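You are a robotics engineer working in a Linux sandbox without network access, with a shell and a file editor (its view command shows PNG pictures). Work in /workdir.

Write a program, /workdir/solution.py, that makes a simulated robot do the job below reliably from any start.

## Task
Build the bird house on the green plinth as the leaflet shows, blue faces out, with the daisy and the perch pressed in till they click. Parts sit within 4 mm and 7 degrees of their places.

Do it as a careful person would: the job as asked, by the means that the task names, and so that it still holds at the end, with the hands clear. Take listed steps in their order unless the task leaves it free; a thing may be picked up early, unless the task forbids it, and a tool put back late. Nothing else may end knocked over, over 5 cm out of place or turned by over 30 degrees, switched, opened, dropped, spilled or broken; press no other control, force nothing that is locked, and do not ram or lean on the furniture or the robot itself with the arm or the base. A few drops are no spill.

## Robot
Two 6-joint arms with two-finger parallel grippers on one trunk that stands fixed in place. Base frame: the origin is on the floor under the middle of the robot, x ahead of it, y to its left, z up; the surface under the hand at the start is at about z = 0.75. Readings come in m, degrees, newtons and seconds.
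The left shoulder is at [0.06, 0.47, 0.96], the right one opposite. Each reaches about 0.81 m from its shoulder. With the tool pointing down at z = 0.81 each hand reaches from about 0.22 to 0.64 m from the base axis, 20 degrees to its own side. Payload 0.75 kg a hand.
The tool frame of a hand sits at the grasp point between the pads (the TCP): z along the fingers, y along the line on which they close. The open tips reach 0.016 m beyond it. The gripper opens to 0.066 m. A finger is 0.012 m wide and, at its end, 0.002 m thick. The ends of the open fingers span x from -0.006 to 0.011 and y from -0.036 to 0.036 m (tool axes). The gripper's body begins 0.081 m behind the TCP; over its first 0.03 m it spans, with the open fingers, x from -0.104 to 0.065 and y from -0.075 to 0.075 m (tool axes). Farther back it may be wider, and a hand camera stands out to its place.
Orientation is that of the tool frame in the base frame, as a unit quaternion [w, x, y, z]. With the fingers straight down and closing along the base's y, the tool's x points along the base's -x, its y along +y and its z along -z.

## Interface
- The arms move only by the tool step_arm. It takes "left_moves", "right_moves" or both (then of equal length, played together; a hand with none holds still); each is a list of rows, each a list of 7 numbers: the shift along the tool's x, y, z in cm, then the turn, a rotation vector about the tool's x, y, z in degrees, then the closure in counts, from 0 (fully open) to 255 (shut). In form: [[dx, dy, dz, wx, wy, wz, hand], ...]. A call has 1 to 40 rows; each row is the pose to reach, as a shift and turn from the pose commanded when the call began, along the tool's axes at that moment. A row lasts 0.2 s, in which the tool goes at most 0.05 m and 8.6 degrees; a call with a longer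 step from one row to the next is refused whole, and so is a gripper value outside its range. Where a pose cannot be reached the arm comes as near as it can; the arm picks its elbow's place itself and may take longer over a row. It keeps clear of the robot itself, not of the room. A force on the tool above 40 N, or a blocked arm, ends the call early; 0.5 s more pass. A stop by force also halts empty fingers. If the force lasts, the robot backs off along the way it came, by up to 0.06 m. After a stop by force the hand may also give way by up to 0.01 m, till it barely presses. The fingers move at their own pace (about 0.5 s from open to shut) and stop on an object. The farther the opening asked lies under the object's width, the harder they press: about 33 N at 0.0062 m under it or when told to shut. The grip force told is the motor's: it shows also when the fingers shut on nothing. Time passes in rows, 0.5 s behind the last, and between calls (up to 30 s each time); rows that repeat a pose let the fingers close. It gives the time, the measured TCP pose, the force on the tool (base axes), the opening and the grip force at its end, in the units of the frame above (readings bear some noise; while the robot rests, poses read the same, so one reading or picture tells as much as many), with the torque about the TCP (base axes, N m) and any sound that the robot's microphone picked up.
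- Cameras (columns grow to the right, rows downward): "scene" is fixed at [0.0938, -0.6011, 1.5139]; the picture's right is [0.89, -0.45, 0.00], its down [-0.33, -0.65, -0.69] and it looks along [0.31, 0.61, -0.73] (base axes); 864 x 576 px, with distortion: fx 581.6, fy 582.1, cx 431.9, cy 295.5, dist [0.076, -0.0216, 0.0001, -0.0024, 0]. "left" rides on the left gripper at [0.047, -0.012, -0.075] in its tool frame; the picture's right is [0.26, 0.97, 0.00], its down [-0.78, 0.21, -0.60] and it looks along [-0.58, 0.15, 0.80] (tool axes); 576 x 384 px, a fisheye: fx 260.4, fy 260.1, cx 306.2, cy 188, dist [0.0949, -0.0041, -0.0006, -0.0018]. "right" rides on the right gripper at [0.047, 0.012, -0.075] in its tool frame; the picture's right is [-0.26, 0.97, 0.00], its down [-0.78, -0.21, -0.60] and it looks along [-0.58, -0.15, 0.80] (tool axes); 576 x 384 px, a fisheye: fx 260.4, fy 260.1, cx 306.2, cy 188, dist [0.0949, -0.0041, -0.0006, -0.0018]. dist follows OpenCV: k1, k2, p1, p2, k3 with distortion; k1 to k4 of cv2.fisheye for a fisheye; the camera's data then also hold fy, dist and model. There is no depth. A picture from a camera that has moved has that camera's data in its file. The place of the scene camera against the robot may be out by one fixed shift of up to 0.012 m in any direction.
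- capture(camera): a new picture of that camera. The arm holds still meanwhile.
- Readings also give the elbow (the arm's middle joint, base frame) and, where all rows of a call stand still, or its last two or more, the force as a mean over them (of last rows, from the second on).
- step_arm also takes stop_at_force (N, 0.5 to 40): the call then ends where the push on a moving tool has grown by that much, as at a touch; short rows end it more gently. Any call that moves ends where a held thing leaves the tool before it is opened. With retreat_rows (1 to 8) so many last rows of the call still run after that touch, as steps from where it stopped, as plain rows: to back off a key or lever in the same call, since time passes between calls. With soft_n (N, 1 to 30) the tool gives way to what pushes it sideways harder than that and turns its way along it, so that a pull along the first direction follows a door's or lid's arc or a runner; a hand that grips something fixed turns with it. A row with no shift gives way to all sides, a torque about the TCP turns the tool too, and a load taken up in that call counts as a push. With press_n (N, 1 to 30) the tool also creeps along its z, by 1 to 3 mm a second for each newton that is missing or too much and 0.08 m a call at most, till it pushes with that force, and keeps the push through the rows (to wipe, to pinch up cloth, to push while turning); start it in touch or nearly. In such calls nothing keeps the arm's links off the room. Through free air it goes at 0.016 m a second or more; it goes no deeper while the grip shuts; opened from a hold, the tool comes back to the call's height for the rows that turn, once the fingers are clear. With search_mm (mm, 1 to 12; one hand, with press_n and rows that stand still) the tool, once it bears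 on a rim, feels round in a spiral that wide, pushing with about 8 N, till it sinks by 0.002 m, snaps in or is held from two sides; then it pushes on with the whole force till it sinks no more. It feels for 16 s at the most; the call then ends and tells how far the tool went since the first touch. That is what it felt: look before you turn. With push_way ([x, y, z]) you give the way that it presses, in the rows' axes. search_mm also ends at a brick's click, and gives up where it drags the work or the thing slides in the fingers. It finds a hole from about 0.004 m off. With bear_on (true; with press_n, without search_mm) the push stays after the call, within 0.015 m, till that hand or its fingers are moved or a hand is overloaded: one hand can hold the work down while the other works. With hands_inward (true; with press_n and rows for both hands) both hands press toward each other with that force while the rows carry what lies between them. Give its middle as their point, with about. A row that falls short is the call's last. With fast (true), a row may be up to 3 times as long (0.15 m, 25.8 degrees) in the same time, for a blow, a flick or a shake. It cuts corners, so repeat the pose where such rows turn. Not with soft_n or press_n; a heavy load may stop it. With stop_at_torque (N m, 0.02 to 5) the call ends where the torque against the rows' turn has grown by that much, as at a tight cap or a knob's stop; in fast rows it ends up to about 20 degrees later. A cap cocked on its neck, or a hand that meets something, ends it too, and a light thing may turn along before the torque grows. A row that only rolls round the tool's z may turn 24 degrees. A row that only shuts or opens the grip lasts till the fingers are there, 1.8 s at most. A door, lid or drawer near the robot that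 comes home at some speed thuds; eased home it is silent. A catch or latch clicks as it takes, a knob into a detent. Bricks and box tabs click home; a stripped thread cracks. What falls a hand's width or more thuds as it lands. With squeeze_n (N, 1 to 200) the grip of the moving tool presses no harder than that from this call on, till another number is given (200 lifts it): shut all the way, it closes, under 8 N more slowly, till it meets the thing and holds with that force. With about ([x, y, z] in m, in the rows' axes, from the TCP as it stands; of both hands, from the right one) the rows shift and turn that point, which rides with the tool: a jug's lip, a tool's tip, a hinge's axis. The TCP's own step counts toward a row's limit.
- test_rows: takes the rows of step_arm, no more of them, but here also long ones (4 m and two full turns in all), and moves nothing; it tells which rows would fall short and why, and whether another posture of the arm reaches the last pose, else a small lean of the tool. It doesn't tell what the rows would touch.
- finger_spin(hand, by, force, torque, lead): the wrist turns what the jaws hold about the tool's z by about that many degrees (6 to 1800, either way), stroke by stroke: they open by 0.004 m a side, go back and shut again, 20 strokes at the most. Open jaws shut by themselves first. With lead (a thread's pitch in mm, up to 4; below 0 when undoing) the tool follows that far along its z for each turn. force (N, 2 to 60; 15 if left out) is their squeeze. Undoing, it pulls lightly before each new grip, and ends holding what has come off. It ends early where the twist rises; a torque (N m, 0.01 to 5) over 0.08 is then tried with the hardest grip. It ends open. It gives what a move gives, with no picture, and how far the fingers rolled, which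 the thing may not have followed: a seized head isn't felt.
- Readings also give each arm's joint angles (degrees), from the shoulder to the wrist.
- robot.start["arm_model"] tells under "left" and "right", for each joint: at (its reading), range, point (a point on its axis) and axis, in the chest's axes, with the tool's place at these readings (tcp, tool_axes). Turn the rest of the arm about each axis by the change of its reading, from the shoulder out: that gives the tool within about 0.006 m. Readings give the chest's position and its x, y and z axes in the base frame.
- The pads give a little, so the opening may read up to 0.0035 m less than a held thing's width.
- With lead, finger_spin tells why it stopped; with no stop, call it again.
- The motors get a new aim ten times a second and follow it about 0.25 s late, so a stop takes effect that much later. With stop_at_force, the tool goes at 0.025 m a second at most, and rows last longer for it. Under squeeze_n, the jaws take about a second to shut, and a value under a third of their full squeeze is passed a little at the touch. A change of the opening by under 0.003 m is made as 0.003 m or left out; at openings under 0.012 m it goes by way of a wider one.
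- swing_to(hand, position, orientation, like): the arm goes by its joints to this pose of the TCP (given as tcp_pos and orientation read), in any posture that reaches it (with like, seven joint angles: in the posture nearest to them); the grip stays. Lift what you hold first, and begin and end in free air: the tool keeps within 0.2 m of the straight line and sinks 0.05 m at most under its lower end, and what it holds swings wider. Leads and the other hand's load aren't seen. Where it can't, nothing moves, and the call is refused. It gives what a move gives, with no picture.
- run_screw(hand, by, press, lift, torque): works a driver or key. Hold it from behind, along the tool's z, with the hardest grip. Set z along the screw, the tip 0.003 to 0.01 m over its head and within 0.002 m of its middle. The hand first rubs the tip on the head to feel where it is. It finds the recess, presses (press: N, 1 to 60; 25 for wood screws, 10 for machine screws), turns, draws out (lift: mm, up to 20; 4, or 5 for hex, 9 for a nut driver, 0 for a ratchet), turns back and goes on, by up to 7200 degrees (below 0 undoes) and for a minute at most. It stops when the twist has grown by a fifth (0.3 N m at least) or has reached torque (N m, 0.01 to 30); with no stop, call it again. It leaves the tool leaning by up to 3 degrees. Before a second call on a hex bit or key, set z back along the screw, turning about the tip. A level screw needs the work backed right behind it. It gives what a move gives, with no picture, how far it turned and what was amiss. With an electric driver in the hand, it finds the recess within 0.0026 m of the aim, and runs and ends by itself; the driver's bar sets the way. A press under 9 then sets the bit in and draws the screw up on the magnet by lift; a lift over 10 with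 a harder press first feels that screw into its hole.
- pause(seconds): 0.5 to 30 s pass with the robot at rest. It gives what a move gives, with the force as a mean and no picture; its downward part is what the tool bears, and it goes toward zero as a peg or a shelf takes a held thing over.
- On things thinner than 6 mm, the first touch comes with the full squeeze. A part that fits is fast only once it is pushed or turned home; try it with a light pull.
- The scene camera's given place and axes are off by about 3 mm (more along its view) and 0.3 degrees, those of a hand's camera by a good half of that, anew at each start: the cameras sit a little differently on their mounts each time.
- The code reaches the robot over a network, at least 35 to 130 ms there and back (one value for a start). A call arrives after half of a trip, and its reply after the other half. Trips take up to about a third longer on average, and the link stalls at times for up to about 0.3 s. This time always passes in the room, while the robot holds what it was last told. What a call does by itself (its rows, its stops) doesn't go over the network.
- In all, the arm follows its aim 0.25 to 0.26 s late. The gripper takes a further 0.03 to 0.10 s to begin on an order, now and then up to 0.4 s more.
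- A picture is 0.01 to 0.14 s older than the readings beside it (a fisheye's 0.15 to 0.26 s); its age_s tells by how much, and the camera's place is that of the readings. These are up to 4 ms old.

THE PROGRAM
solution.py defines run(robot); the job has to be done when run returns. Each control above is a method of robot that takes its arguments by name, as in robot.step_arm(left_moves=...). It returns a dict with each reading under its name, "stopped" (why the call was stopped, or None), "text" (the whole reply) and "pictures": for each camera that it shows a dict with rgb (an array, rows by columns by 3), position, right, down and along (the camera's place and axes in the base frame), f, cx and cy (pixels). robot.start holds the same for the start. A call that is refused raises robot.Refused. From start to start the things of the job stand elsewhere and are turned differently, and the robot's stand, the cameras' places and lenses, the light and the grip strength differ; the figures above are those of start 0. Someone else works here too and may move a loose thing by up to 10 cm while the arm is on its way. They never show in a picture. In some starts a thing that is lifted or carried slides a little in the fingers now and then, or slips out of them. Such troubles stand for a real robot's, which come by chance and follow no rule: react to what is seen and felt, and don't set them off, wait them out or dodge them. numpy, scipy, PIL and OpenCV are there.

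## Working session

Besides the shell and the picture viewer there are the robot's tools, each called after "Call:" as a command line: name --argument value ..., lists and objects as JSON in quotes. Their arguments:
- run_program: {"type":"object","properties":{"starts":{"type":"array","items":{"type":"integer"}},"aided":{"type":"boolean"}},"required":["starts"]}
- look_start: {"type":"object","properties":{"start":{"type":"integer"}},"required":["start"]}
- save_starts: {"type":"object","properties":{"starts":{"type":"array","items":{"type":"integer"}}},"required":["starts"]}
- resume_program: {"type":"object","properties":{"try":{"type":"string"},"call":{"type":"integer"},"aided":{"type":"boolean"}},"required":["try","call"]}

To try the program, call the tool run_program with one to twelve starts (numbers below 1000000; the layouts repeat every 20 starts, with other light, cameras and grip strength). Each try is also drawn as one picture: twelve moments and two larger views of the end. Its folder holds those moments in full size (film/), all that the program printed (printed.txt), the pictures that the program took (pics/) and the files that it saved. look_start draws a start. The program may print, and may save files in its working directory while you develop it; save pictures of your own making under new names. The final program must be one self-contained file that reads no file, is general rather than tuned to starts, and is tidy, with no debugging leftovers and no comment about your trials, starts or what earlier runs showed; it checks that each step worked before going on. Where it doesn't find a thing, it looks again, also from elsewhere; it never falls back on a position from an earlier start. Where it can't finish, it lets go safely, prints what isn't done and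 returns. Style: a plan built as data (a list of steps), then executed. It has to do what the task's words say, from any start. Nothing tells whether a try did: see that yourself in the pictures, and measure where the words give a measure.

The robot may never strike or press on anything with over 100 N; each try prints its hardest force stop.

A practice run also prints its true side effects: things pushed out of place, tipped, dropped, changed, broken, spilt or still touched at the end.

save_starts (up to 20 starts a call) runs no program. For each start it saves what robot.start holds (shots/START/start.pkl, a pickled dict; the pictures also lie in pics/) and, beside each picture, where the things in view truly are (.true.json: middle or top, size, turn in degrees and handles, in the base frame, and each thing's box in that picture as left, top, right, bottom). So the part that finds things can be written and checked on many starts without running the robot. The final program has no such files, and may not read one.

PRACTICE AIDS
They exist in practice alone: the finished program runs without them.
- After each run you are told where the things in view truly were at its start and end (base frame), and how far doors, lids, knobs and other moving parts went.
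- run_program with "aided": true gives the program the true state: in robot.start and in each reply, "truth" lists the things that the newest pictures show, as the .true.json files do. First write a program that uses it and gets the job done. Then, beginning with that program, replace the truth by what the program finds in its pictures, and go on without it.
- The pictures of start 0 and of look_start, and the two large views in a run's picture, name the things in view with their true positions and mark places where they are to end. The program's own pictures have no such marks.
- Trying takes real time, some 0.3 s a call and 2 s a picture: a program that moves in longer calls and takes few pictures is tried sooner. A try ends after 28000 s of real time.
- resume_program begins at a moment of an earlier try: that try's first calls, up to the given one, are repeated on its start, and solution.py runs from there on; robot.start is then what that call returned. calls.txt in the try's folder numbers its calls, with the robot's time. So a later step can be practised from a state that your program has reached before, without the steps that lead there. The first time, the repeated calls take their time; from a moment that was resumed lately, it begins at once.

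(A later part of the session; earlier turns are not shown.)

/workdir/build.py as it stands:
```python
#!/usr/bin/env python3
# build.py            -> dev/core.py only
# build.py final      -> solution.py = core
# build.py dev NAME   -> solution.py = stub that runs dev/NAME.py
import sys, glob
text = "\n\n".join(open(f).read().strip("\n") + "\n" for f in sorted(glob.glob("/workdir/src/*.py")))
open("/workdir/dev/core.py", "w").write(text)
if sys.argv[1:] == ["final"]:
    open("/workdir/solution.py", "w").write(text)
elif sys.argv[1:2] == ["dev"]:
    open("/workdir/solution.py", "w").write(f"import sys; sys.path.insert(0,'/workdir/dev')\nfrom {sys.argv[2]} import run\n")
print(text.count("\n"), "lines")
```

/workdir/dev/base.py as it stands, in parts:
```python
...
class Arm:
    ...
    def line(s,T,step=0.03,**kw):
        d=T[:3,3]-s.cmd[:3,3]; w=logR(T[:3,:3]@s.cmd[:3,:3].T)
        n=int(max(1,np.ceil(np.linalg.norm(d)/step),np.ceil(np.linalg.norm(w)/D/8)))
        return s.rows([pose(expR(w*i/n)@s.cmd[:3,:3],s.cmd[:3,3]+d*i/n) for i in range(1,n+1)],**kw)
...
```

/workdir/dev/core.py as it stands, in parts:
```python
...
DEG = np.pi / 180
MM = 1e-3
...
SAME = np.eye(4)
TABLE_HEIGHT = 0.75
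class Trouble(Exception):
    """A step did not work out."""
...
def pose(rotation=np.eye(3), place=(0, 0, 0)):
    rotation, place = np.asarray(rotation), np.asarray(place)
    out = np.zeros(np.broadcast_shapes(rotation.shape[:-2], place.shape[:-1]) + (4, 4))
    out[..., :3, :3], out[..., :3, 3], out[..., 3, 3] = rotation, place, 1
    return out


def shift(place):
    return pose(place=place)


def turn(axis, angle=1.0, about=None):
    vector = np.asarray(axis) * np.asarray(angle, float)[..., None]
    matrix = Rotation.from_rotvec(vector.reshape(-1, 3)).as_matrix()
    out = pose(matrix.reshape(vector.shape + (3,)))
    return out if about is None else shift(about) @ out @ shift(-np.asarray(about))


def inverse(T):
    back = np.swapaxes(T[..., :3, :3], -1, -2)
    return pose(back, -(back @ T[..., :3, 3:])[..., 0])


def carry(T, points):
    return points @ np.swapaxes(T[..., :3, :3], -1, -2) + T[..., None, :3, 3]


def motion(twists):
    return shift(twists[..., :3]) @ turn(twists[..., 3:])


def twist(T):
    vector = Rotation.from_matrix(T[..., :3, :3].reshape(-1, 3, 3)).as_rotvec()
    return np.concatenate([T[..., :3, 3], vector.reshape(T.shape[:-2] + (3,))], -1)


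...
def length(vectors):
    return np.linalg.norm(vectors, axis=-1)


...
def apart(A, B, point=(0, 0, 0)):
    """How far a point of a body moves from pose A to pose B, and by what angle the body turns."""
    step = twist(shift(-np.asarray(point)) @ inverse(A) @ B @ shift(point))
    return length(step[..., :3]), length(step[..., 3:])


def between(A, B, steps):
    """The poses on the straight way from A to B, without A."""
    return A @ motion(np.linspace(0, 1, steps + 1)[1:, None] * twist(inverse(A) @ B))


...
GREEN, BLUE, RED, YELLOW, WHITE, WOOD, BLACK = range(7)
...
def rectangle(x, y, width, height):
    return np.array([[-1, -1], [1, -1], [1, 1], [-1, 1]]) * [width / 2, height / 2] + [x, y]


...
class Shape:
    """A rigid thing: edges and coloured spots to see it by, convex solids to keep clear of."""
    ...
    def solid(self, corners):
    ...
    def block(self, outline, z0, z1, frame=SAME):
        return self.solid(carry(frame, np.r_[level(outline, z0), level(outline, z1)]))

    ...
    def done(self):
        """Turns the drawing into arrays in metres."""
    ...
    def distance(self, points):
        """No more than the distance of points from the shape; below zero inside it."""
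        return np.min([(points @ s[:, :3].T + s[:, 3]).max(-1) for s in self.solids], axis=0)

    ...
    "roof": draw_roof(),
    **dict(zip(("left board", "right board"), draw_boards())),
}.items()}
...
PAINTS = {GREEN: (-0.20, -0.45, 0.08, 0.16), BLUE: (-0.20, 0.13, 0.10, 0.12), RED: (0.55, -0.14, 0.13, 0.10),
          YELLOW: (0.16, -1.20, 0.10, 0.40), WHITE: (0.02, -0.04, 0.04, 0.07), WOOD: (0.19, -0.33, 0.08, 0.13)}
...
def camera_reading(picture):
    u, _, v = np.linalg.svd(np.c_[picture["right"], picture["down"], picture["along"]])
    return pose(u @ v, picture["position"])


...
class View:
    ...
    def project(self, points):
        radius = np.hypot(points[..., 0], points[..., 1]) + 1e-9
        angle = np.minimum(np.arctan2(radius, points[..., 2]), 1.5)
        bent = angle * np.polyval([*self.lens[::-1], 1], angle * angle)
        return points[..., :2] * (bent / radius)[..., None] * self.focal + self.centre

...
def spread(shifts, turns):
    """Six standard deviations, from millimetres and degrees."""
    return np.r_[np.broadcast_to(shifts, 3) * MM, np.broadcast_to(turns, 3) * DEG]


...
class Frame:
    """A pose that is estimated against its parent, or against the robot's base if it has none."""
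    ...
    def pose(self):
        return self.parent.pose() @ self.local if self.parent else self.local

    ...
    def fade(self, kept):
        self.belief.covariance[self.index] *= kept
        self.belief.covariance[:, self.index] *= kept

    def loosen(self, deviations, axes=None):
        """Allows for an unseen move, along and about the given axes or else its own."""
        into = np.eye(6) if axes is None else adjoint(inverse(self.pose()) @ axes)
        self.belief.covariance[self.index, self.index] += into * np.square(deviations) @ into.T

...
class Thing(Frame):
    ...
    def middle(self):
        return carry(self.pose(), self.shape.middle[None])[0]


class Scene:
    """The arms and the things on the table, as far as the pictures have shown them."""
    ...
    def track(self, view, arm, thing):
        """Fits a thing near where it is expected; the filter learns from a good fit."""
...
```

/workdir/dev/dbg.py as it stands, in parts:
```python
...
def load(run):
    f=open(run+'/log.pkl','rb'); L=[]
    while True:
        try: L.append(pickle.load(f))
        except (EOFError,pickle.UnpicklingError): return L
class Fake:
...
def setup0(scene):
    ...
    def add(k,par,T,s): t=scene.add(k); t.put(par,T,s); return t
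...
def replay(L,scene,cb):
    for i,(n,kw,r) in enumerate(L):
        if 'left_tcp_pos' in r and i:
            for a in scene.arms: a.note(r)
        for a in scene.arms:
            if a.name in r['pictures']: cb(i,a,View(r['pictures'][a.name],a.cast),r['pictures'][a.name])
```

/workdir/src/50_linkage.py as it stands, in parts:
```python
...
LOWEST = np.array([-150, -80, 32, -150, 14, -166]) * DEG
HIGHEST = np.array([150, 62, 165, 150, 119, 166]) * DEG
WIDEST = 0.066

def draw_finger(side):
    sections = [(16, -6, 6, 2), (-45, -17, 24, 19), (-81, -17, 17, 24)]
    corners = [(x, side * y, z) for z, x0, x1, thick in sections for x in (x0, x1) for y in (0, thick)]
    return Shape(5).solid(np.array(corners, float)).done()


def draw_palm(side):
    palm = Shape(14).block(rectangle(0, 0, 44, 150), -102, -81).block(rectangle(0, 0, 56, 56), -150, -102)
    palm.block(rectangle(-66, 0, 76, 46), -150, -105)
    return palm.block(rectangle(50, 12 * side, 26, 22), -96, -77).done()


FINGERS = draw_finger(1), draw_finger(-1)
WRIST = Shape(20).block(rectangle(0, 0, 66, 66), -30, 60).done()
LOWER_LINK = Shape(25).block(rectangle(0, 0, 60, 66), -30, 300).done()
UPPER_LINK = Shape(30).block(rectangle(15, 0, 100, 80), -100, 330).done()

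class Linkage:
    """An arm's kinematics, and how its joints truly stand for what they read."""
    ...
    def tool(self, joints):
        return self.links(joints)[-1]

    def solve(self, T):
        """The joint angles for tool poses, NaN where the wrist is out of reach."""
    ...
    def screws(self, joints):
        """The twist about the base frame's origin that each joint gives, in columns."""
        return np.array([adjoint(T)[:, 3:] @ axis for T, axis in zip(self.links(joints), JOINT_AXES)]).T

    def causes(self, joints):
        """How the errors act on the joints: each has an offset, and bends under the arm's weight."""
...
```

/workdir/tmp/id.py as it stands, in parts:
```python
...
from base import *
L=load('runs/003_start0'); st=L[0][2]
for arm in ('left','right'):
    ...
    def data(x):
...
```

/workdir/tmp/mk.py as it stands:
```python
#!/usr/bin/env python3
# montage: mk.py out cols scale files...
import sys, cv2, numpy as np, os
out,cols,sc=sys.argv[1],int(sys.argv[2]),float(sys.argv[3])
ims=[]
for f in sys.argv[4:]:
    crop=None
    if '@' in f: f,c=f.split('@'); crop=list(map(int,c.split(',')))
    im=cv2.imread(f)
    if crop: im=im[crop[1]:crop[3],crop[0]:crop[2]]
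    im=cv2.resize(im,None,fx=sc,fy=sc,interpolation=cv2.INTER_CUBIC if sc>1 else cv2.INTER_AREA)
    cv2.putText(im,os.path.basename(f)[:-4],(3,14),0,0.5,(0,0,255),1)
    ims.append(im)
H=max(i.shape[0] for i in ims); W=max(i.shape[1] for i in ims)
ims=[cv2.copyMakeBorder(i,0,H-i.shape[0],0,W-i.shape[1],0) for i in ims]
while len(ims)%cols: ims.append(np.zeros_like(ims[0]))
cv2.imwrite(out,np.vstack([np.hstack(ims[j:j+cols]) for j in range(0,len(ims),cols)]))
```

View /workdir/tmp/a.jpg

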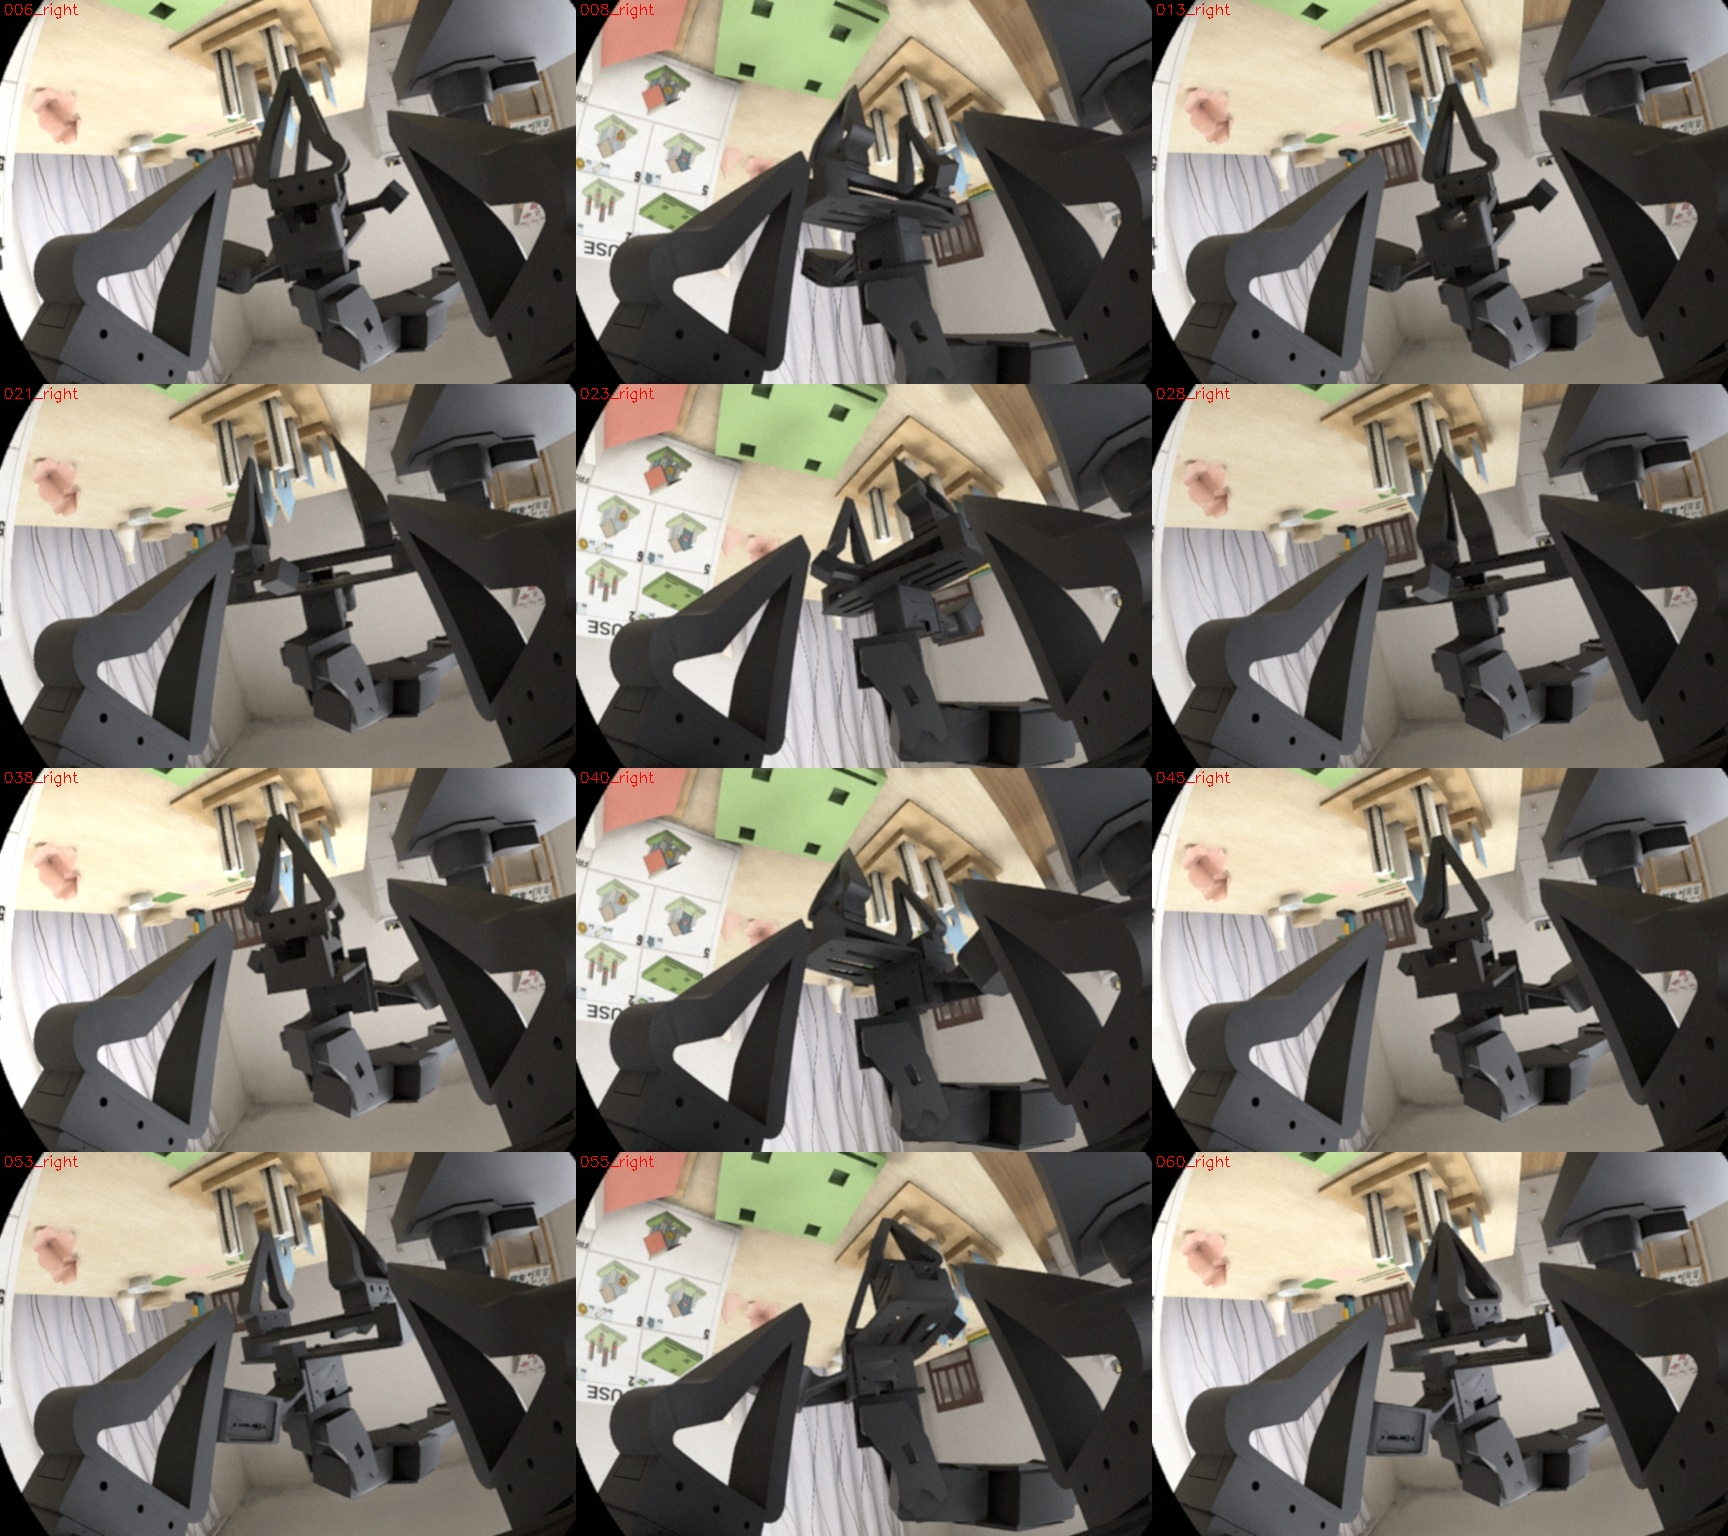

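```bash
cd /workdir; ls tmp/o*r.jpg | tr '\n' ' '; F=($(ls tmp/o*r.jpg)); python tmp/mk.py tmp/a.jpg 3 1.2 ${F[1]}@380,80,880,730 ${F[3]}@380,80,880,730 ${F[4]}@380,80,880,730 ${F[6]}@380,80,880,730 ${F[7]}@420,80,920,730 ${F[10]}@380,80,880,730
```

```text
tmp/o000r.jpg tmp/o005r.jpg tmp/o007r.jpg tmp/o011r.jpg tmp/o017r.jpg tmp/o019r.jpg tmp/o023r.jpg tmp/o030r.jpg tmp/o032r.jpg tmp/o036r.jpg tmp/o042r.jpg tmp/o044r.jpg tmp/o048r.jpg 
```

View /workdir/tmp/a.jpg

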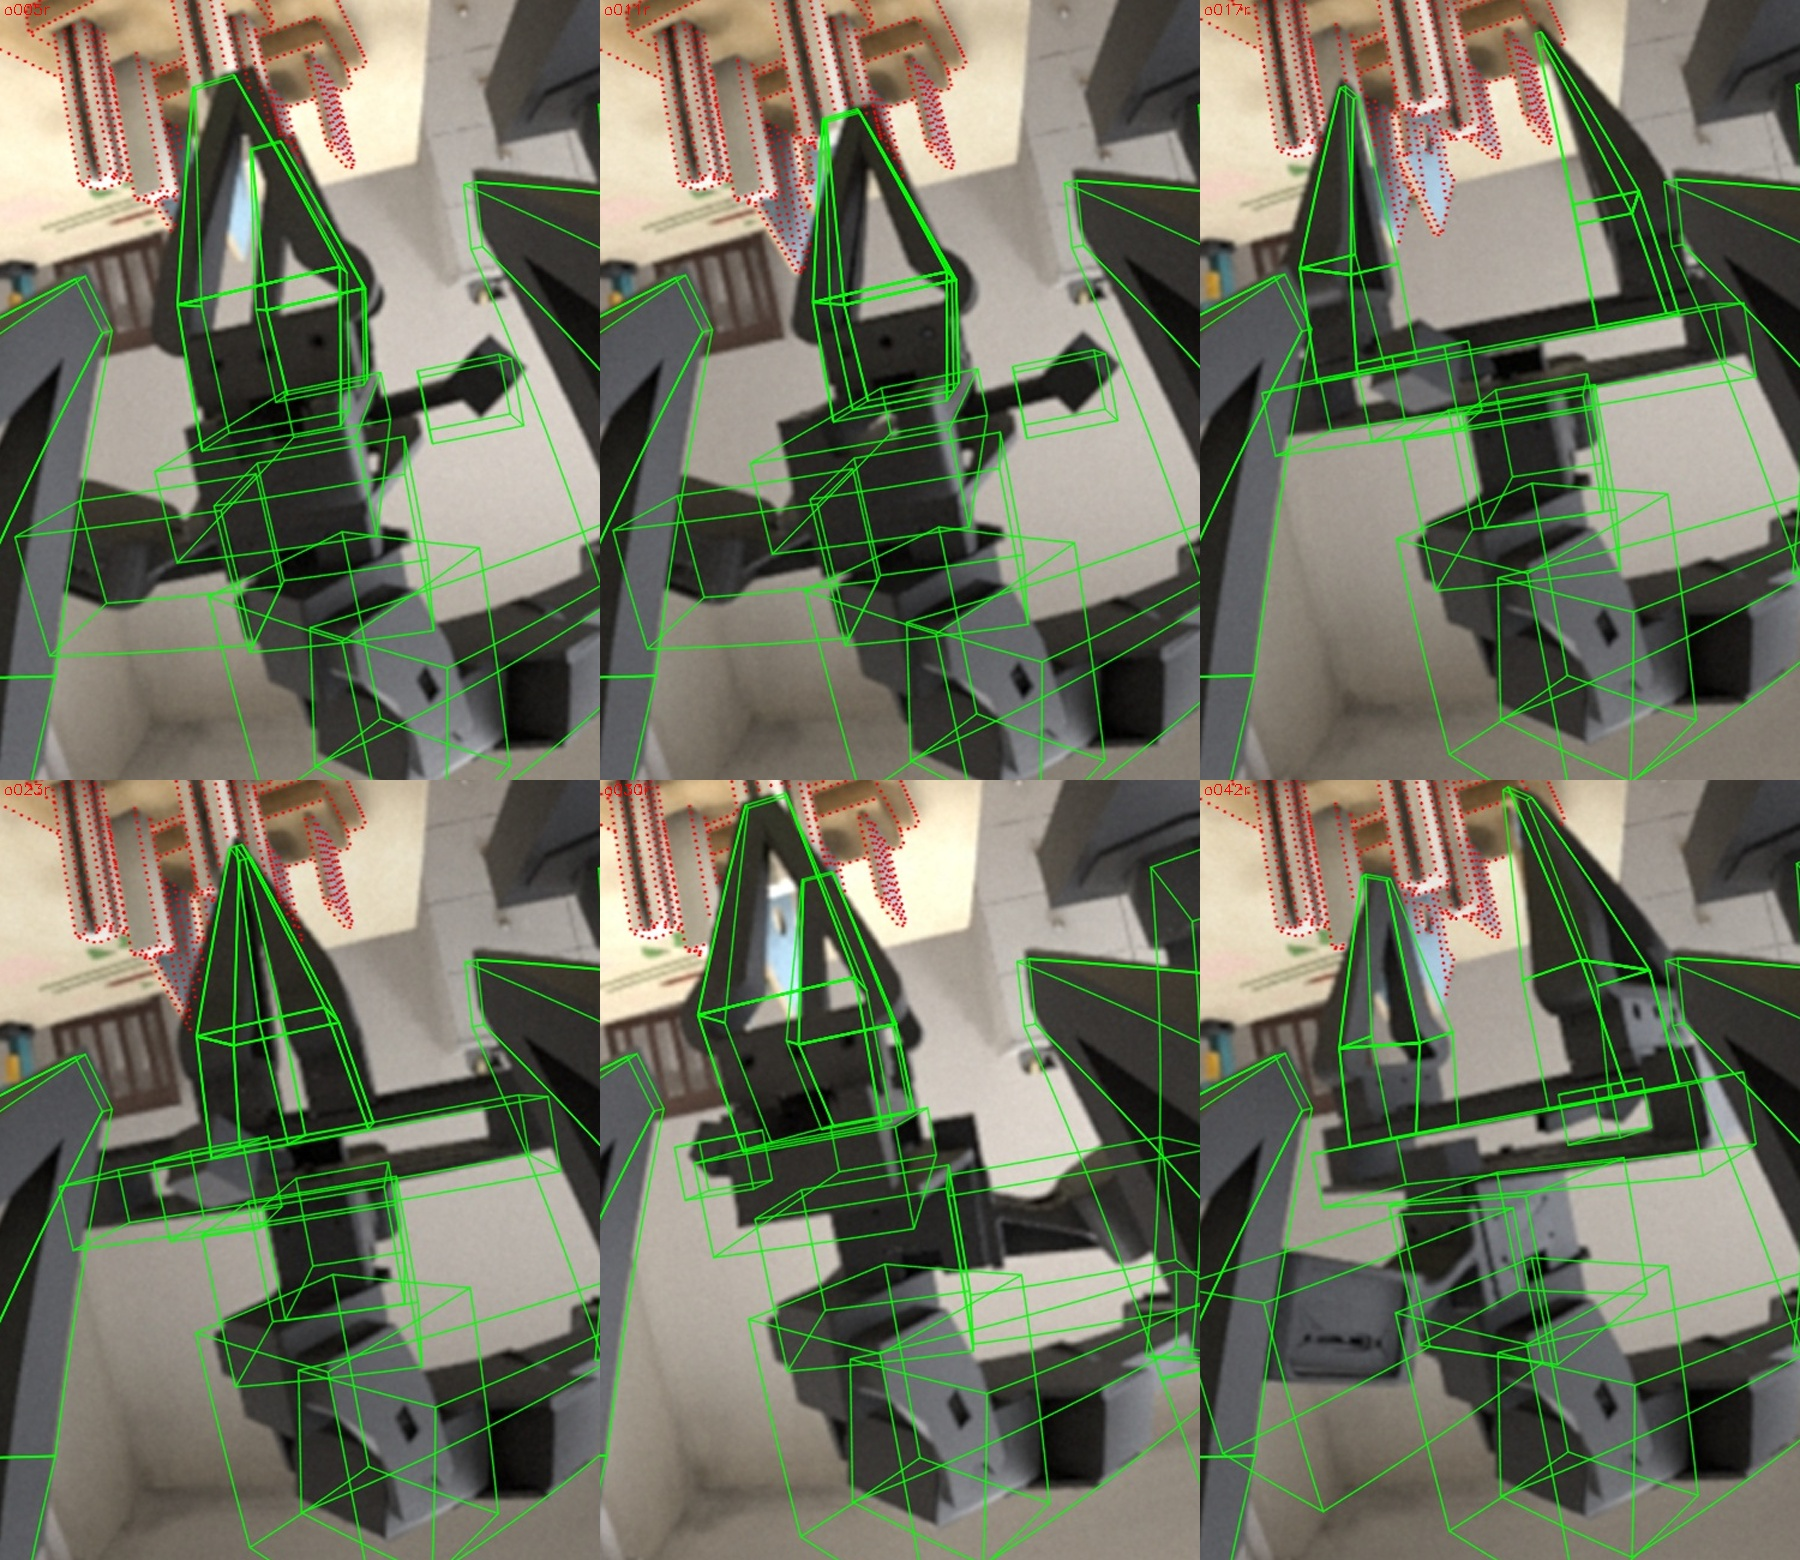

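```bash
cd /workdir; cat > tmp/t3.py <<'E'
import sys,time; sys.path.insert(0,'dev')
from dbg import *
import core
core.PAINTS[WHITE]=(0.05,-0.1,0.07,0.12)
L=load('runs/003_start0'); sc=Scene(Fake(L[0][2])); setup0(sc); keep={}
def cb(i,a,v,p):
    for t in sc.things:
        if length(t.middle()-a.camera.pose()[:3,3])<0.4 and not (t.kind in('roof','daisy','perch','fence','right board') and second): sc.track(v,a,t)
    keep[i,a.name]=(v,inverse(a.camera.pose())@sc.arms[0].hand.pose(),sc.arms[0].opening)
second=False; replay(L,sc,cb); keep={}; second=True; replay(load('runs/009_start0')[:50],sc,cb)
for a in sc.arms: print(a.linkage.errors/DEG, a.camera.local[:3,3]*1e3)
def rect(i,axis,off,name='right',s=4,u0=-110,u1=70,z0=-160,z1=25):
    v,M,op=keep[i,name]; u,z=np.meshgrid(np.arange(u0,u1,1/s),np.arange(z1,z0,-1/s)); Pt=np.stack([u,u*0+off,z] if axis=='x' else [u*0+off,u,z],-1)*MM
    im=cv2.remap(v.rgb[...,::-1],np.float32(v.project(carry(M,Pt))),None,cv2.INTER_CUBIC); im=np.uint8(255*(im.clip(0,255)/255)**0.6)
    for g in range(-200,100,10):
        c=(0,0,255) if g==0 else (0,255,0); x=(g-u0)*s; y=(z1-g)*s; o=im.copy(); cv2.line(o,(x,0),(x,2000),c,1); cv2.line(o,(0,y),(2000,y),c,1); im=cv2.addWeighted(im,.6,o,.4,0)
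        if g%20==0: cv2.putText(im,str(g),(x-8,12),0,.4,(255,0,0),1); cv2.putText(im,str(g),(0,y+4),0,.4,(255,0,0),1)
    return im
cv2.imwrite('tmp/a.jpg',np.vstack([np.hstack([rect(11,'x',0),rect(36,'x',0)]),np.hstack([rect(17,'y',5,u0=-90,u1=90),rect(23,'y',5,u0=-90,u1=90)])]))
E
python tmp/t3.py
```

```text
[-1.65  0.17 -0.36  3.15 -1.09 -2.05  0.    0.02 -0.06  0.33 -0.12  0.  ] [ 44.36 -11.99 -74.88]
[-0.32  0.32  0.08 -0.35  0.97  3.34  0.   -0.02 -0.05 -0.11 -0.19  0.  ] [ 47.7   12.76 -78.48]
```

View /workdir/tmp/a.jpg

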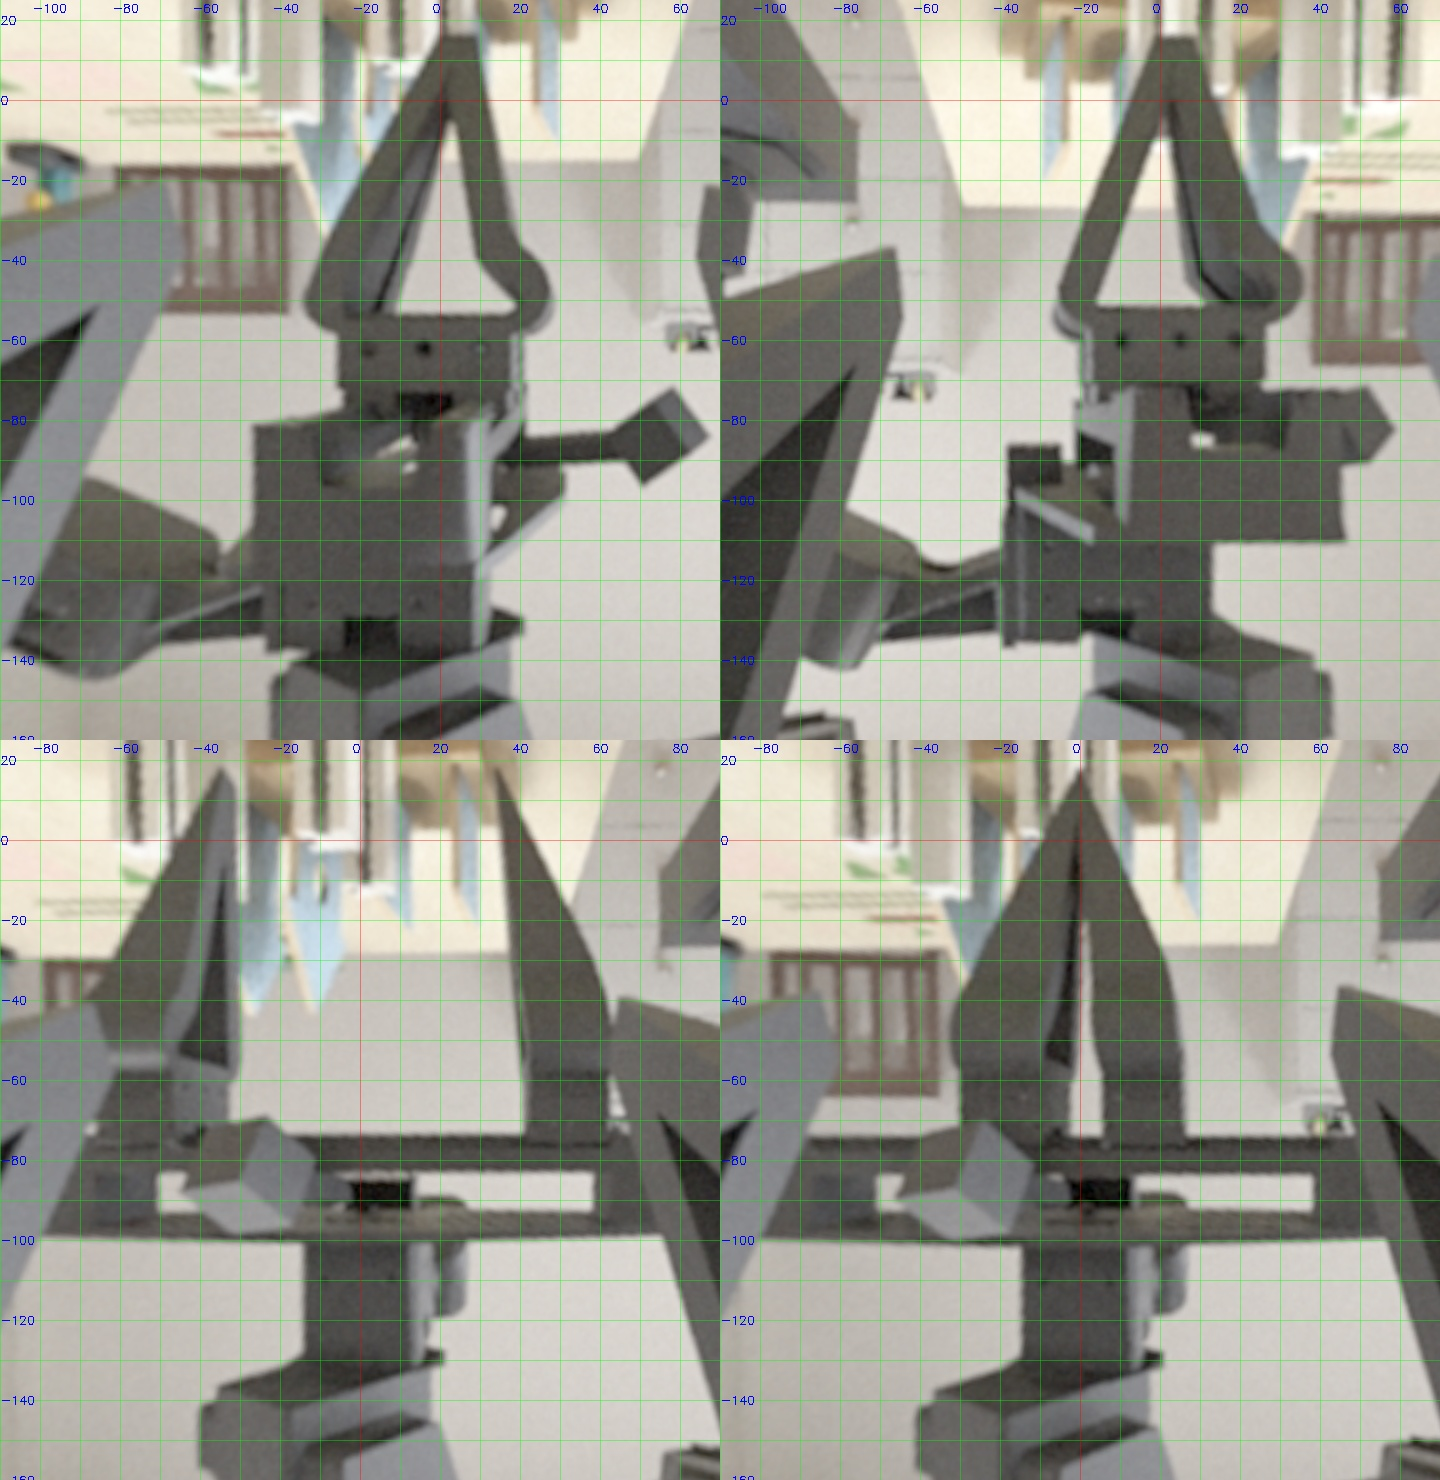

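```bash
cd /workdir; python - <<'E'
import re
p='src/50_linkage.py'; s=open(p).read()
a=s.index('def draw_finger'); b=s.index('FINGERS =')
s=s[:a]+'''def draw_finger(side):
    """A finger in the tool's frame, with its pad in the plane y = 0."""
    blade = [(16, 0, 8, 0, 2), (6, -5, 11, 0, 6.5), (-42, -23, 21, 1.5, 26), (-56, -24, 21, 2.5, 26)]
    root = [(-37, 0, 22, 2, 24), (-46, -24, 29, 2, 26), (-56, -24, 27, 3, 26), (-74, -20, 21, 4, 26)]
    finger = Shape(5)
    for sections in (blade, root):
        finger.solid(np.array([(x, side * y, z) for z, *xy in sections for x, y in product(xy[:2], xy[2:])]))
    return finger.done()


def draw_palm(side):
    palm = Shape(12).block(rectangle(0, 0, 42, 152), -100, -73).block(rectangle(-12, 0, 52, 44), -138, -86)
    return palm.block(rectangle(-70, 0, 68, 44), -143, -104).block(rectangle(44, 15 * side, 44, 24), -95, -71).done()


'''+s[b:]
s=s.replace("WRIST = Shape(20).block(rectangle(0, 0, 66, 66), -30, 60).done()","WRIST = Shape(18).block(rectangle(0, 0, 58, 58), -22, 66).done()")
s=s.replace("LOWER_LINK = Shape(25).block(rectangle(0, 0, 60, 66), -30, 300).done()","LOWER_LINK = Shape(22).block(rectangle(0, 0, 60, 64), -30, 300).done()")
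open(p,'w').write(s)
E
cat > src/60_arm.py <<'E'
# ------------------------------------------------------------------------------------ moving an arm

JOINT_STIFFNESS = np.array([43, 265, 227, 10.4, 37.1, 10.4])
FRICTION_LAG = np.array([0.15, 0.65, 0.4, 0.15, 0.2, 0.15]) * DEG
MODEL_ERROR = spread(0.7, 0.15)
PAD = np.array([3, 0, 6]) * MM


class Arm:
    """One arm: its readings, its command, and the estimated frames of its hand and camera.

    The joints are springs with friction. Commands lead the way by what the friction holds back, and
    lie beyond the wanted pose by what it takes to push.
    """

    def __init__(self, robot, belief, name):
        self.robot, self.name, start = robot, name, robot.start
        self.linkage = Linkage(belief, np.add(start["arm_model"][name]["point"][1], start["chest position"]))
        self.hand = Frame(belief, self.linkage, SAME, MODEL_ERROR)
        self.cast = np.zeros(2)
        self.closure = 0
        self.load = None
        self.sag = np.zeros(6)
        self.note(start)
        self.command = self.reading
        mount = inverse(self.reading) @ camera_reading(start["pictures"][name])
        self.camera = Frame(belief, self.hand, mount, spread([1.2, 1.2, 2.2], 0.2))

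    def note(self, reply):
        """Takes in a reply's readings. What was learnt of the hand's local error fades as it travels."""
        before, self.reply = self.linkage.read, reply
        self.reading = pose(Rotation.from_quat(np.roll(reply[f"{self.name}_orientation"], -1)).as_matrix(),
                            reply[f"{self.name}_tcp_pos"])
        self.opening = reply[f"{self.name}_width"]
        self.linkage.note(self.reading)
        travel = length(self.linkage.read - before)
        kept = np.exp(-travel / (40 * DEG)) * (0.97 if travel > 0.2 * DEG else 0.995)
        self.hand.local = motion(kept * twist(self.hand.local))
        self.hand.fade(kept)
        self.hand.loosen(MODEL_ERROR * np.sqrt(1 - kept ** 2))

    def joints(self):
        return self.linkage.solve(self.hand.pose())

    def pieces(self):
        return self.linkage.pieces(self.joints(), self.opening)

    def anchor(self):
        """Makes the commanded pose a known one; rows count from it."""
        self.command = self.linkage.tool(self.linkage.read + self.sag)
        quaternion = np.roll(Rotation.from_matrix(self.command[:3, :3]).as_quat(), 1)
        self.note(self.robot.swing_to(hand=self.name, position=self.command[:3, 3].tolist(),
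                                      orientation=quaternion.tolist(), like=self.reply[f"{self.name}_joint angles"]))

    def send(self, aims, **options):
        """Commands joint angles, a row each, with rows added where the steps are too long."""
        poses = [self.command]
        for T in self.linkage.tool(np.array(aims)):
            way, angle = apart(poses[-1], T)
            poses += list(between(poses[-1], T, int(max(way / 0.048, angle / (8.4 * DEG))) + 1))
        for chunk in np.array_split(poses[1:], (len(poses) + 19) // 21):
            steps = twist(inverse(self.command) @ chunk)
            rows = np.c_[steps[:, :3] * 100, steps[:, 3:] / DEG].tolist()
            self.note(self.robot.step_arm(**{f"{self.name}_moves": [[*r, self.closure] for r in rows]}, **options))
            self.command = chunk[-1]
            if self.reply["stopped"] or "out of reach" in self.reply["text"]:
                self.command = self.reading
                raise Trouble(f"the {self.name} arm was held up: {self.reply['stopped'] or 'out of reach'}")

    def to_readings(self, joints):
        """What the joints will read when they truly stand so."""
        joints = self.linkage.solve(self.linkage.tool(joints) @ inverse(self.hand.local))
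        ends = [self.linkage.causes(q) @ self.linkage.errors for q in joints[[0, -1]]]
        return joints - np.linspace(*ends, len(joints))

    def give(self, joints, force, point):
        """How far the command has to lie beyond the joints for a force at a point."""
        return self.linkage.screws(joints).T @ np.r_[force, np.cross(point, force)] / JOINT_STIFFNESS

    def follow(self, joints, push=0.0, relax=True):
        """Goes through true joint angles, a row each, and comes to rest. A push is given as from give."""
        if not np.isfinite(joints).all():
            raise Trouble(f"the {self.name} arm does not reach that far")
        wanted = self.to_readings(joints)
        lag, aims = np.zeros(6), []
        for q, step in zip(wanted, np.diff(wanted, axis=0, prepend=[self.linkage.read])):
            lag = np.clip(lag + 12 * step, -FRICTION_LAG, FRICTION_LAG)
            aims.append(q + lag)
        aims = np.array(aims) + self.sag + push
        self.send([*aims, aims[-1], aims[-1], *([wanted[-1] + self.sag] if relax else [])])
        return wanted[-1] - self.linkage.read

    def line(self, T, step=0.015):
        """True joint angles along the straight way to a hand pose."""
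        way, angle = apart(self.hand.pose(), T)
        return self.linkage.solve(between(self.hand.pose(), T, int(max(way, angle * 0.15) / step) + 1))

    def move(self, T, step=0.015, within=np.inf, point=PAD):
        """Goes straight to a hand pose, and corrects until a point of the hand is near enough."""
        left = self.follow(self.line(T, step))
        for _ in range(4):
            if apart(self.hand.pose(), T, point)[0] < within:
                break
            self.sag += 0.5 * np.clip(left, -0.3 * DEG, 0.3 * DEG)
            left = self.follow(self.line(T))

    def set_opening(self, opening):
        self.closure = int(np.clip(round(255 * (1 - opening / WIDEST)), 0, 255))
        self.send([self.linkage.solve(self.command)] * 4)
E
cat > src/65_planning.py <<'E'
# ---------------------------------------------------------------------------------- clear passages

FAR = 0.03
TABLE = Shape(500).block(rectangle(700, 0, 1100, 2400), 600, TABLE_HEIGHT / MM).done()
PEDESTAL = Shape(200).block(rectangle(-15, 0, 150, 150), -400, -20).done()


def clearance(movers, obstacles):
    """The least gap, up to FAR, between (shape, stack of poses) pairs and (shape, pose) pairs."""
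    count = max(len(poses) for _, poses in movers)
    gaps = np.full(count, FAR)
    for (shape, poses), (obstacle, T) in product(movers, obstacles):
        relative = np.broadcast_to(inverse(T) @ poses, (count, 4, 4))
        coarse = max(0, shape.spacing - 6) * 0.4 * MM
        rough = obstacle.distance(carry(relative, shape.middle[None]))[:, 0] - shape.radius - coarse
        near = np.nonzero((rough < gaps) & (gaps > -2 * MM))[0]
        for part in np.array_split(near, len(near) // 200 + 1):
            points = carry(relative[part], shape.skin)
            close = length(points - obstacle.middle) < obstacle.radius + FAR
            distances = np.full(close.shape, FAR + coarse)
            distances[close] = obstacle.distance(points[close])
            gaps[part] = np.minimum(gaps[part], distances.min(1, initial=np.inf) - coarse)
    return gaps


def strain(joints):
    """How awkward postures are; infinite outside the working range."""
    room = np.nan_to_num(np.minimum(joints - LOWEST, HIGHEST - joints), nan=-1)
    cost = np.exp(-np.abs(room) / (12 * DEG)).sum(-1) + 0.3 * np.nan_to_num(joints[..., 3]) ** 2
    return np.where((room > 0).all(-1), cost, np.inf)


class Passage:
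    """The room that one arm has among obstacles. A load is a (shape, pose in the hand) pair."""

    def __init__(self, arm, obstacles, opening, load=None):
        self.linkage, self.obstacles, self.opening, self.load = arm.linkage, obstacles, opening, load

    def gaps(self, joints):
        gaps = np.full(len(joints), -np.inf)
        able = np.isfinite(joints).all(1)
        if able.any():
            *hand, wrist, lower, upper = self.linkage.pieces(joints[able], self.opening)
            if self.load:
                hand.append((self.load[0], hand[0][1] @ self.load[1]))
            own = [lower, upper, (PEDESTAL, shift(self.linkage.shoulder))]
            gaps[able] = np.minimum(clearance([*hand, wrist, lower], self.obstacles), clearance(hand, own))
        return gaps

    def steps(self, start, end, way=0.035, angle=7.5 * DEG):
        """Joint angles from start to end, without start, so that the tool's steps stay short."""
        poses = self.linkage.tool(np.linspace(start, end, 9))
        ways, angles = apart(poses[:-1], poses[1:])
        return np.linspace(start, end, int(8 * max(ways.max() / way, angles.max() / angle)) + 2)[1:]

    def route(self, start, end, dice, margin=0.018):
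        """A clear way in joint space, straight or by way of one or two other postures."""
        ends = self.gaps(np.array([start, end]))

        def clear(*corners):
            joints = np.concatenate([self.steps(a, b, 0.015, 4 * DEG) for a, b in zip(corners, corners[1:])])
            near = [gap - 2 * MM + 0.03 * length(joints - q) for gap, q in zip(ends, (start, end))]
            return (self.gaps(joints) > np.minimum(margin, np.minimum(*near))).all()

        def detours(q, scatter):
            lifted = self.linkage.solve(shift(np.outer([0.05, 0.1, 0.16], Z)) @ self.linkage.tool(q))
            joints = np.r_[lifted, q + dice.normal(size=(60, 6)) * scatter * DEG]
            joints = joints[np.isfinite(strain(joints))]
            return joints[self.gaps(joints) > margin]

        def corners():
            yield start, end
            for scatter in (15, 30, 50):
                middles = np.r_[detours((start + end) / 2, scatter), detours(start, scatter), detours(end, scatter)]
                middles = middles[np.argsort(length(middles - start) + length(middles - end))]
                from_start, to_end = [], []
                for q in middles[:40]:
                    leaves, arrives = clear(start, q), clear(q, end)
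                    if leaves and arrives:
                        yield start, q, end
                    from_start += [q] * int(leaves)
                    to_end += [q] * int(arrives)
                yield from ((start, a, b, end) for a, b in product(from_start[:6], to_end[:6]))

        for way in corners():
            if clear(*way):
                return np.concatenate([self.steps(a, b) for a, b in zip(way, way[1:])])
        return None
E
cat > dev/exp1.py <<'E'
from dbg import *
class Log:
    def __init__(s,robot): s.robot=robot; s.start=robot.start; s.Refused=robot.Refused; s.f=open('log.pkl','wb'); pickle.dump(('start',{},robot.start),s.f)
    def __getattr__(s,n):
        def f(**kw):
            r=getattr(s.robot,n)(**kw); pickle.dump((n,kw,r),s.f); s.f.flush(); return r
        return f
def run(robot):
    robot=Log(robot); sc=Scene(robot); rng=np.random.default_rng(0); out=open('out.txt','w'); data=[]
    for a,sg in zip(sc.arms,(1,-1)):
        r0=a.reading; a.anchor(); print('anchor',twist(inverse(r0)@a.reading)*[1e3,1e3,1e3,57,57,57],file=out)
        for i in range(14):
            while True:
                T=shift([rng.uniform(.25,.45),sg*rng.uniform(.12,.3),rng.uniform(1.0,1.08)])@turn(rng.normal(size=3)*[.4,.4,.8])@turn(Y,np.pi); q=a.linkage.solve(T)
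                if strain(q)<2: break
            way=Passage(a,[],a.opening).steps(a.joints(),q); d=np.sign(q-a.joints()); e=a.follow(way); data.append((a.name,q,d,e,a.sag.copy()))
            s=f'{a.name[0]} {d.astype(int)} {e/DEG} {apart(a.hand.pose(),T)[0]*1e3:.1f}'
            T2=shift([0,0,-0.02])@T; a.move(T2,step=0.005); s+=f' | down {(a.hand.pose()[:3,3]-T2[:3,3])*1e3}'
            sag=a.sag.copy()
            for k in range(3):
                left=a.to_readings(a.linkage.solve(T2)[None])[0]-a.linkage.read; a.sag+=0.5*np.clip(left,-.3*DEG,.3*DEG); a.follow(a.line(T2)); s+=f' {apart(a.hand.pose(),T2)[0]*1e3:.1f}'
            a.sag=sag
            print(s,file=out)
    for n in ('left','right'):
        D_=[x for x in data if x[0]==n]; d=np.array([x[2] for x in D_]); e=np.array([x[3] for x in D_])/DEG
        c=np.array([np.linalg.lstsq(np.c_[d[:,j],np.ones(len(d))],e[:,j],rcond=None)[0] for j in range(6)]); print(n,'h',c[:,0]+FRICTION_LAG/DEG,'sag',c[:,1],'sd',(e-d*c[:,0]-c[:,1]).std(0))
E
./build.py dev exp1
```

```text
983 lines
```

Call:
run_program --starts '[0,21]' --aided true

```text
start 0: the program ran to its end; ended at 261 s after 143 calls; force stops 0; side effects: none; picture: runs/010_start0/film.png
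truly, at the start (base frame, m): bird house plinth middle [0.429, 0.044, 0.763], turned -77.0 degrees; grooved post middle [0.388, 0.292, 0.82], turned -84.0 degrees; grooved post middle [0.467, 0.3, 0.82], turned 6.0 degrees; grooved post middle [0.394, 0.227, 0.82], turned -84.0 degrees; grooved post middle [0.474, 0.236, 0.82], turned -174.0 degrees; side wall middle [0.343, 0.408, 0.81], turned -84.0 degrees; side wall middle [0.391, 0.413, 0.81], turned -84.0 degrees; drilled gable middle [0.442, 0.418, 0.841], turned -84.0 degrees; plain gable middle [0.487, 0.423, 0.841], turned -84.0 degrees; picket fence middle [0.438, -0.333, 0.792], turned -90.0 degrees; picket fence middle [0.491, -0.333, 0.792], turned -90.0 degrees; pitched roof middle [0.452, -0.173, 0.809], turned -90.0 degrees; daisy ring middle [0.364, -0.285, 0.767], turned -90.0 degrees; perch peg middle [0.351, -0.373, 0.767], turned 79.0 degrees; parts board middle [0.432, -0.233, 0.761], turned -90.0 degrees; leaflet middle [0.65, -0.19, 0.883], turned -90.0 degrees
truly, at the end (base frame, m): bird house plinth middle [0.429, 0.044, 0.763], turned -77.0 degrees; grooved post middle [0.388, 0.292, 0.82], turned -84.0 degrees; grooved post middle [0.467, 0.3, 0.82], turned 6.0 degrees; grooved post middle [0.394, 0.227, 0.82], turned -84.0 degrees; grooved post middle [0.474, 0.236, 0.82], turned -174.0 degrees; side wall middle [0.343, 0.408, 0.81], turned -84.0 degrees; side wall middle [0.391, 0.413, 0.81], turned -84.0 degrees; drilled gable middle [0.442, 0.418, 0.841], turned -84.0 degrees; plain gable middle [0.487, 0.423, 0.841], turned -84.0 degrees; picket fence middle [0.438, -0.333, 0.792], turned -90.0 degrees; picket fence middle [0.491, -0.333, 0.792], turned -90.0 degrees;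 pitched roof middle [0.452, -0.173, 0.809], turned -90.0 degrees; daisy ring middle [0.364, -0.285, 0.767], turned -90.0 degrees; perch peg middle [0.351, -0.373, 0.767], turned 79.0 degrees; parts board middle [0.423, 0.336, 0.765], turned -84.0 degrees; parts board middle [0.432, -0.233, 0.761], turned -90.0 degrees
left h [0.09 0.46 0.48 0.27 0.22 0.19] sag [ 0.05 -0.69 -0.49 -0.06 -0.03  0.02] sd [0.17 0.21 0.2  0.17 0.18 0.22]
right h [0.1  0.62 0.42 0.17 0.1  0.12] sag [-0.02 -0.7  -0.55  0.03  0.09 -0.02] sd [0.12 0.34 0.5  0.17 0.24 0.12]

start 21: the program ran to its end; ended at 269 s after 143 calls; force stops 0; side effects: none; picture: runs/010_start21/film.png
truly, at the start (base frame, m): bird house plinth middle [0.43, -0.088, 0.763], turned 176.0 degrees; grooved post middle [0.363, 0.161, 0.82], turned -96.0 degrees; grooved post middle [0.443, 0.153, 0.82], turned -6.0 degrees; grooved post middle [0.357, 0.097, 0.82], turned -96.0 degrees; grooved post middle [0.436, 0.088, 0.82], turned 174.0 degrees; side wall middle [0.344, 0.284, 0.81], turned -96.0 degrees; side wall middle [0.391, 0.279, 0.81], turned -96.0 degrees; drilled gable middle [0.443, 0.274, 0.841], turned -96.0 degrees; plain gable middle [0.488, 0.269, 0.841], turned -96.0 degrees; picket fence middle [0.415, -0.485, 0.792], turned -91.0 degrees; picket fence middle [0.468, -0.486, 0.792], turned -91.0 degrees; pitched roof middle [0.446, -0.293, 0.809], turned 175.0 degrees; daisy ring middle [0.315, -0.4, 0.767], turned 177.0 degrees; perch peg middle [0.371, -0.448, 0.767], turned -98.0 degrees; parts board middle [0.407, 0.197, 0.765], turned -96.0 degrees; parts board middle [0.412, -0.385, 0.761], turned -91.0 degrees
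truly, at the end (base frame, m): bird house plinth middle [0.43, -0.088, 0.763], turned 176.0 degrees; grooved post middle [0.363, 0.161, 0.82], turned -96.0 degrees; grooved post middle [0.443, 0.153, 0.82], turned -6.0 degrees; grooved post middle [0.357, 0.097, 0.82], turned -96.0 degrees; grooved post middle [0.436, 0.088, 0.82], turned 174.0 degrees; side wall middle [0.344, 0.284, 0.81], turned -96.0 degrees; side wall middle [0.391, 0.279, 0.81], turned -96.0 degrees; drilled gable middle [0.443, 0.274, 0.841], turned -96.0 degrees; plain gable middle [0.488, 0.269, 0.841], turned -96.0 degrees; picket fence middle [0.415, -0.485, 0.792], turned -91.0 degrees; picket fence middle [0.468, -0.486, 0.792], turned -91.0 degrees; pitched roof middle [0.446, -0.293, 0.809], turned 175.0 degrees; daisy ring middle [0.315, -0.4, 0.767], turned 177.0 degrees; perch peg middle [0.371, -0.448, 0.767], turned -98.0 degrees; parts board middle [0.407, 0.197, 0.765], turned -96.0 degrees; leaflet middle [0.651, -0.335, 0.883], turned -91.0 degrees
left h [0.11 0.5  0.36 0.3  0.14 0.12] sag [ 0.01 -0.72 -0.45 -0.06  0.07  0.02] sd [0.11 0.24 0.18 0.15 0.13 0.13]
right h [0.13 0.44 0.32 0.19 0.13 0.19] sag [ 0.06 -0.76 -0.41 -0.02 -0.01  0.  ] sd [0.09 0.17 0.23 0.16 0.17 0.15]
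```

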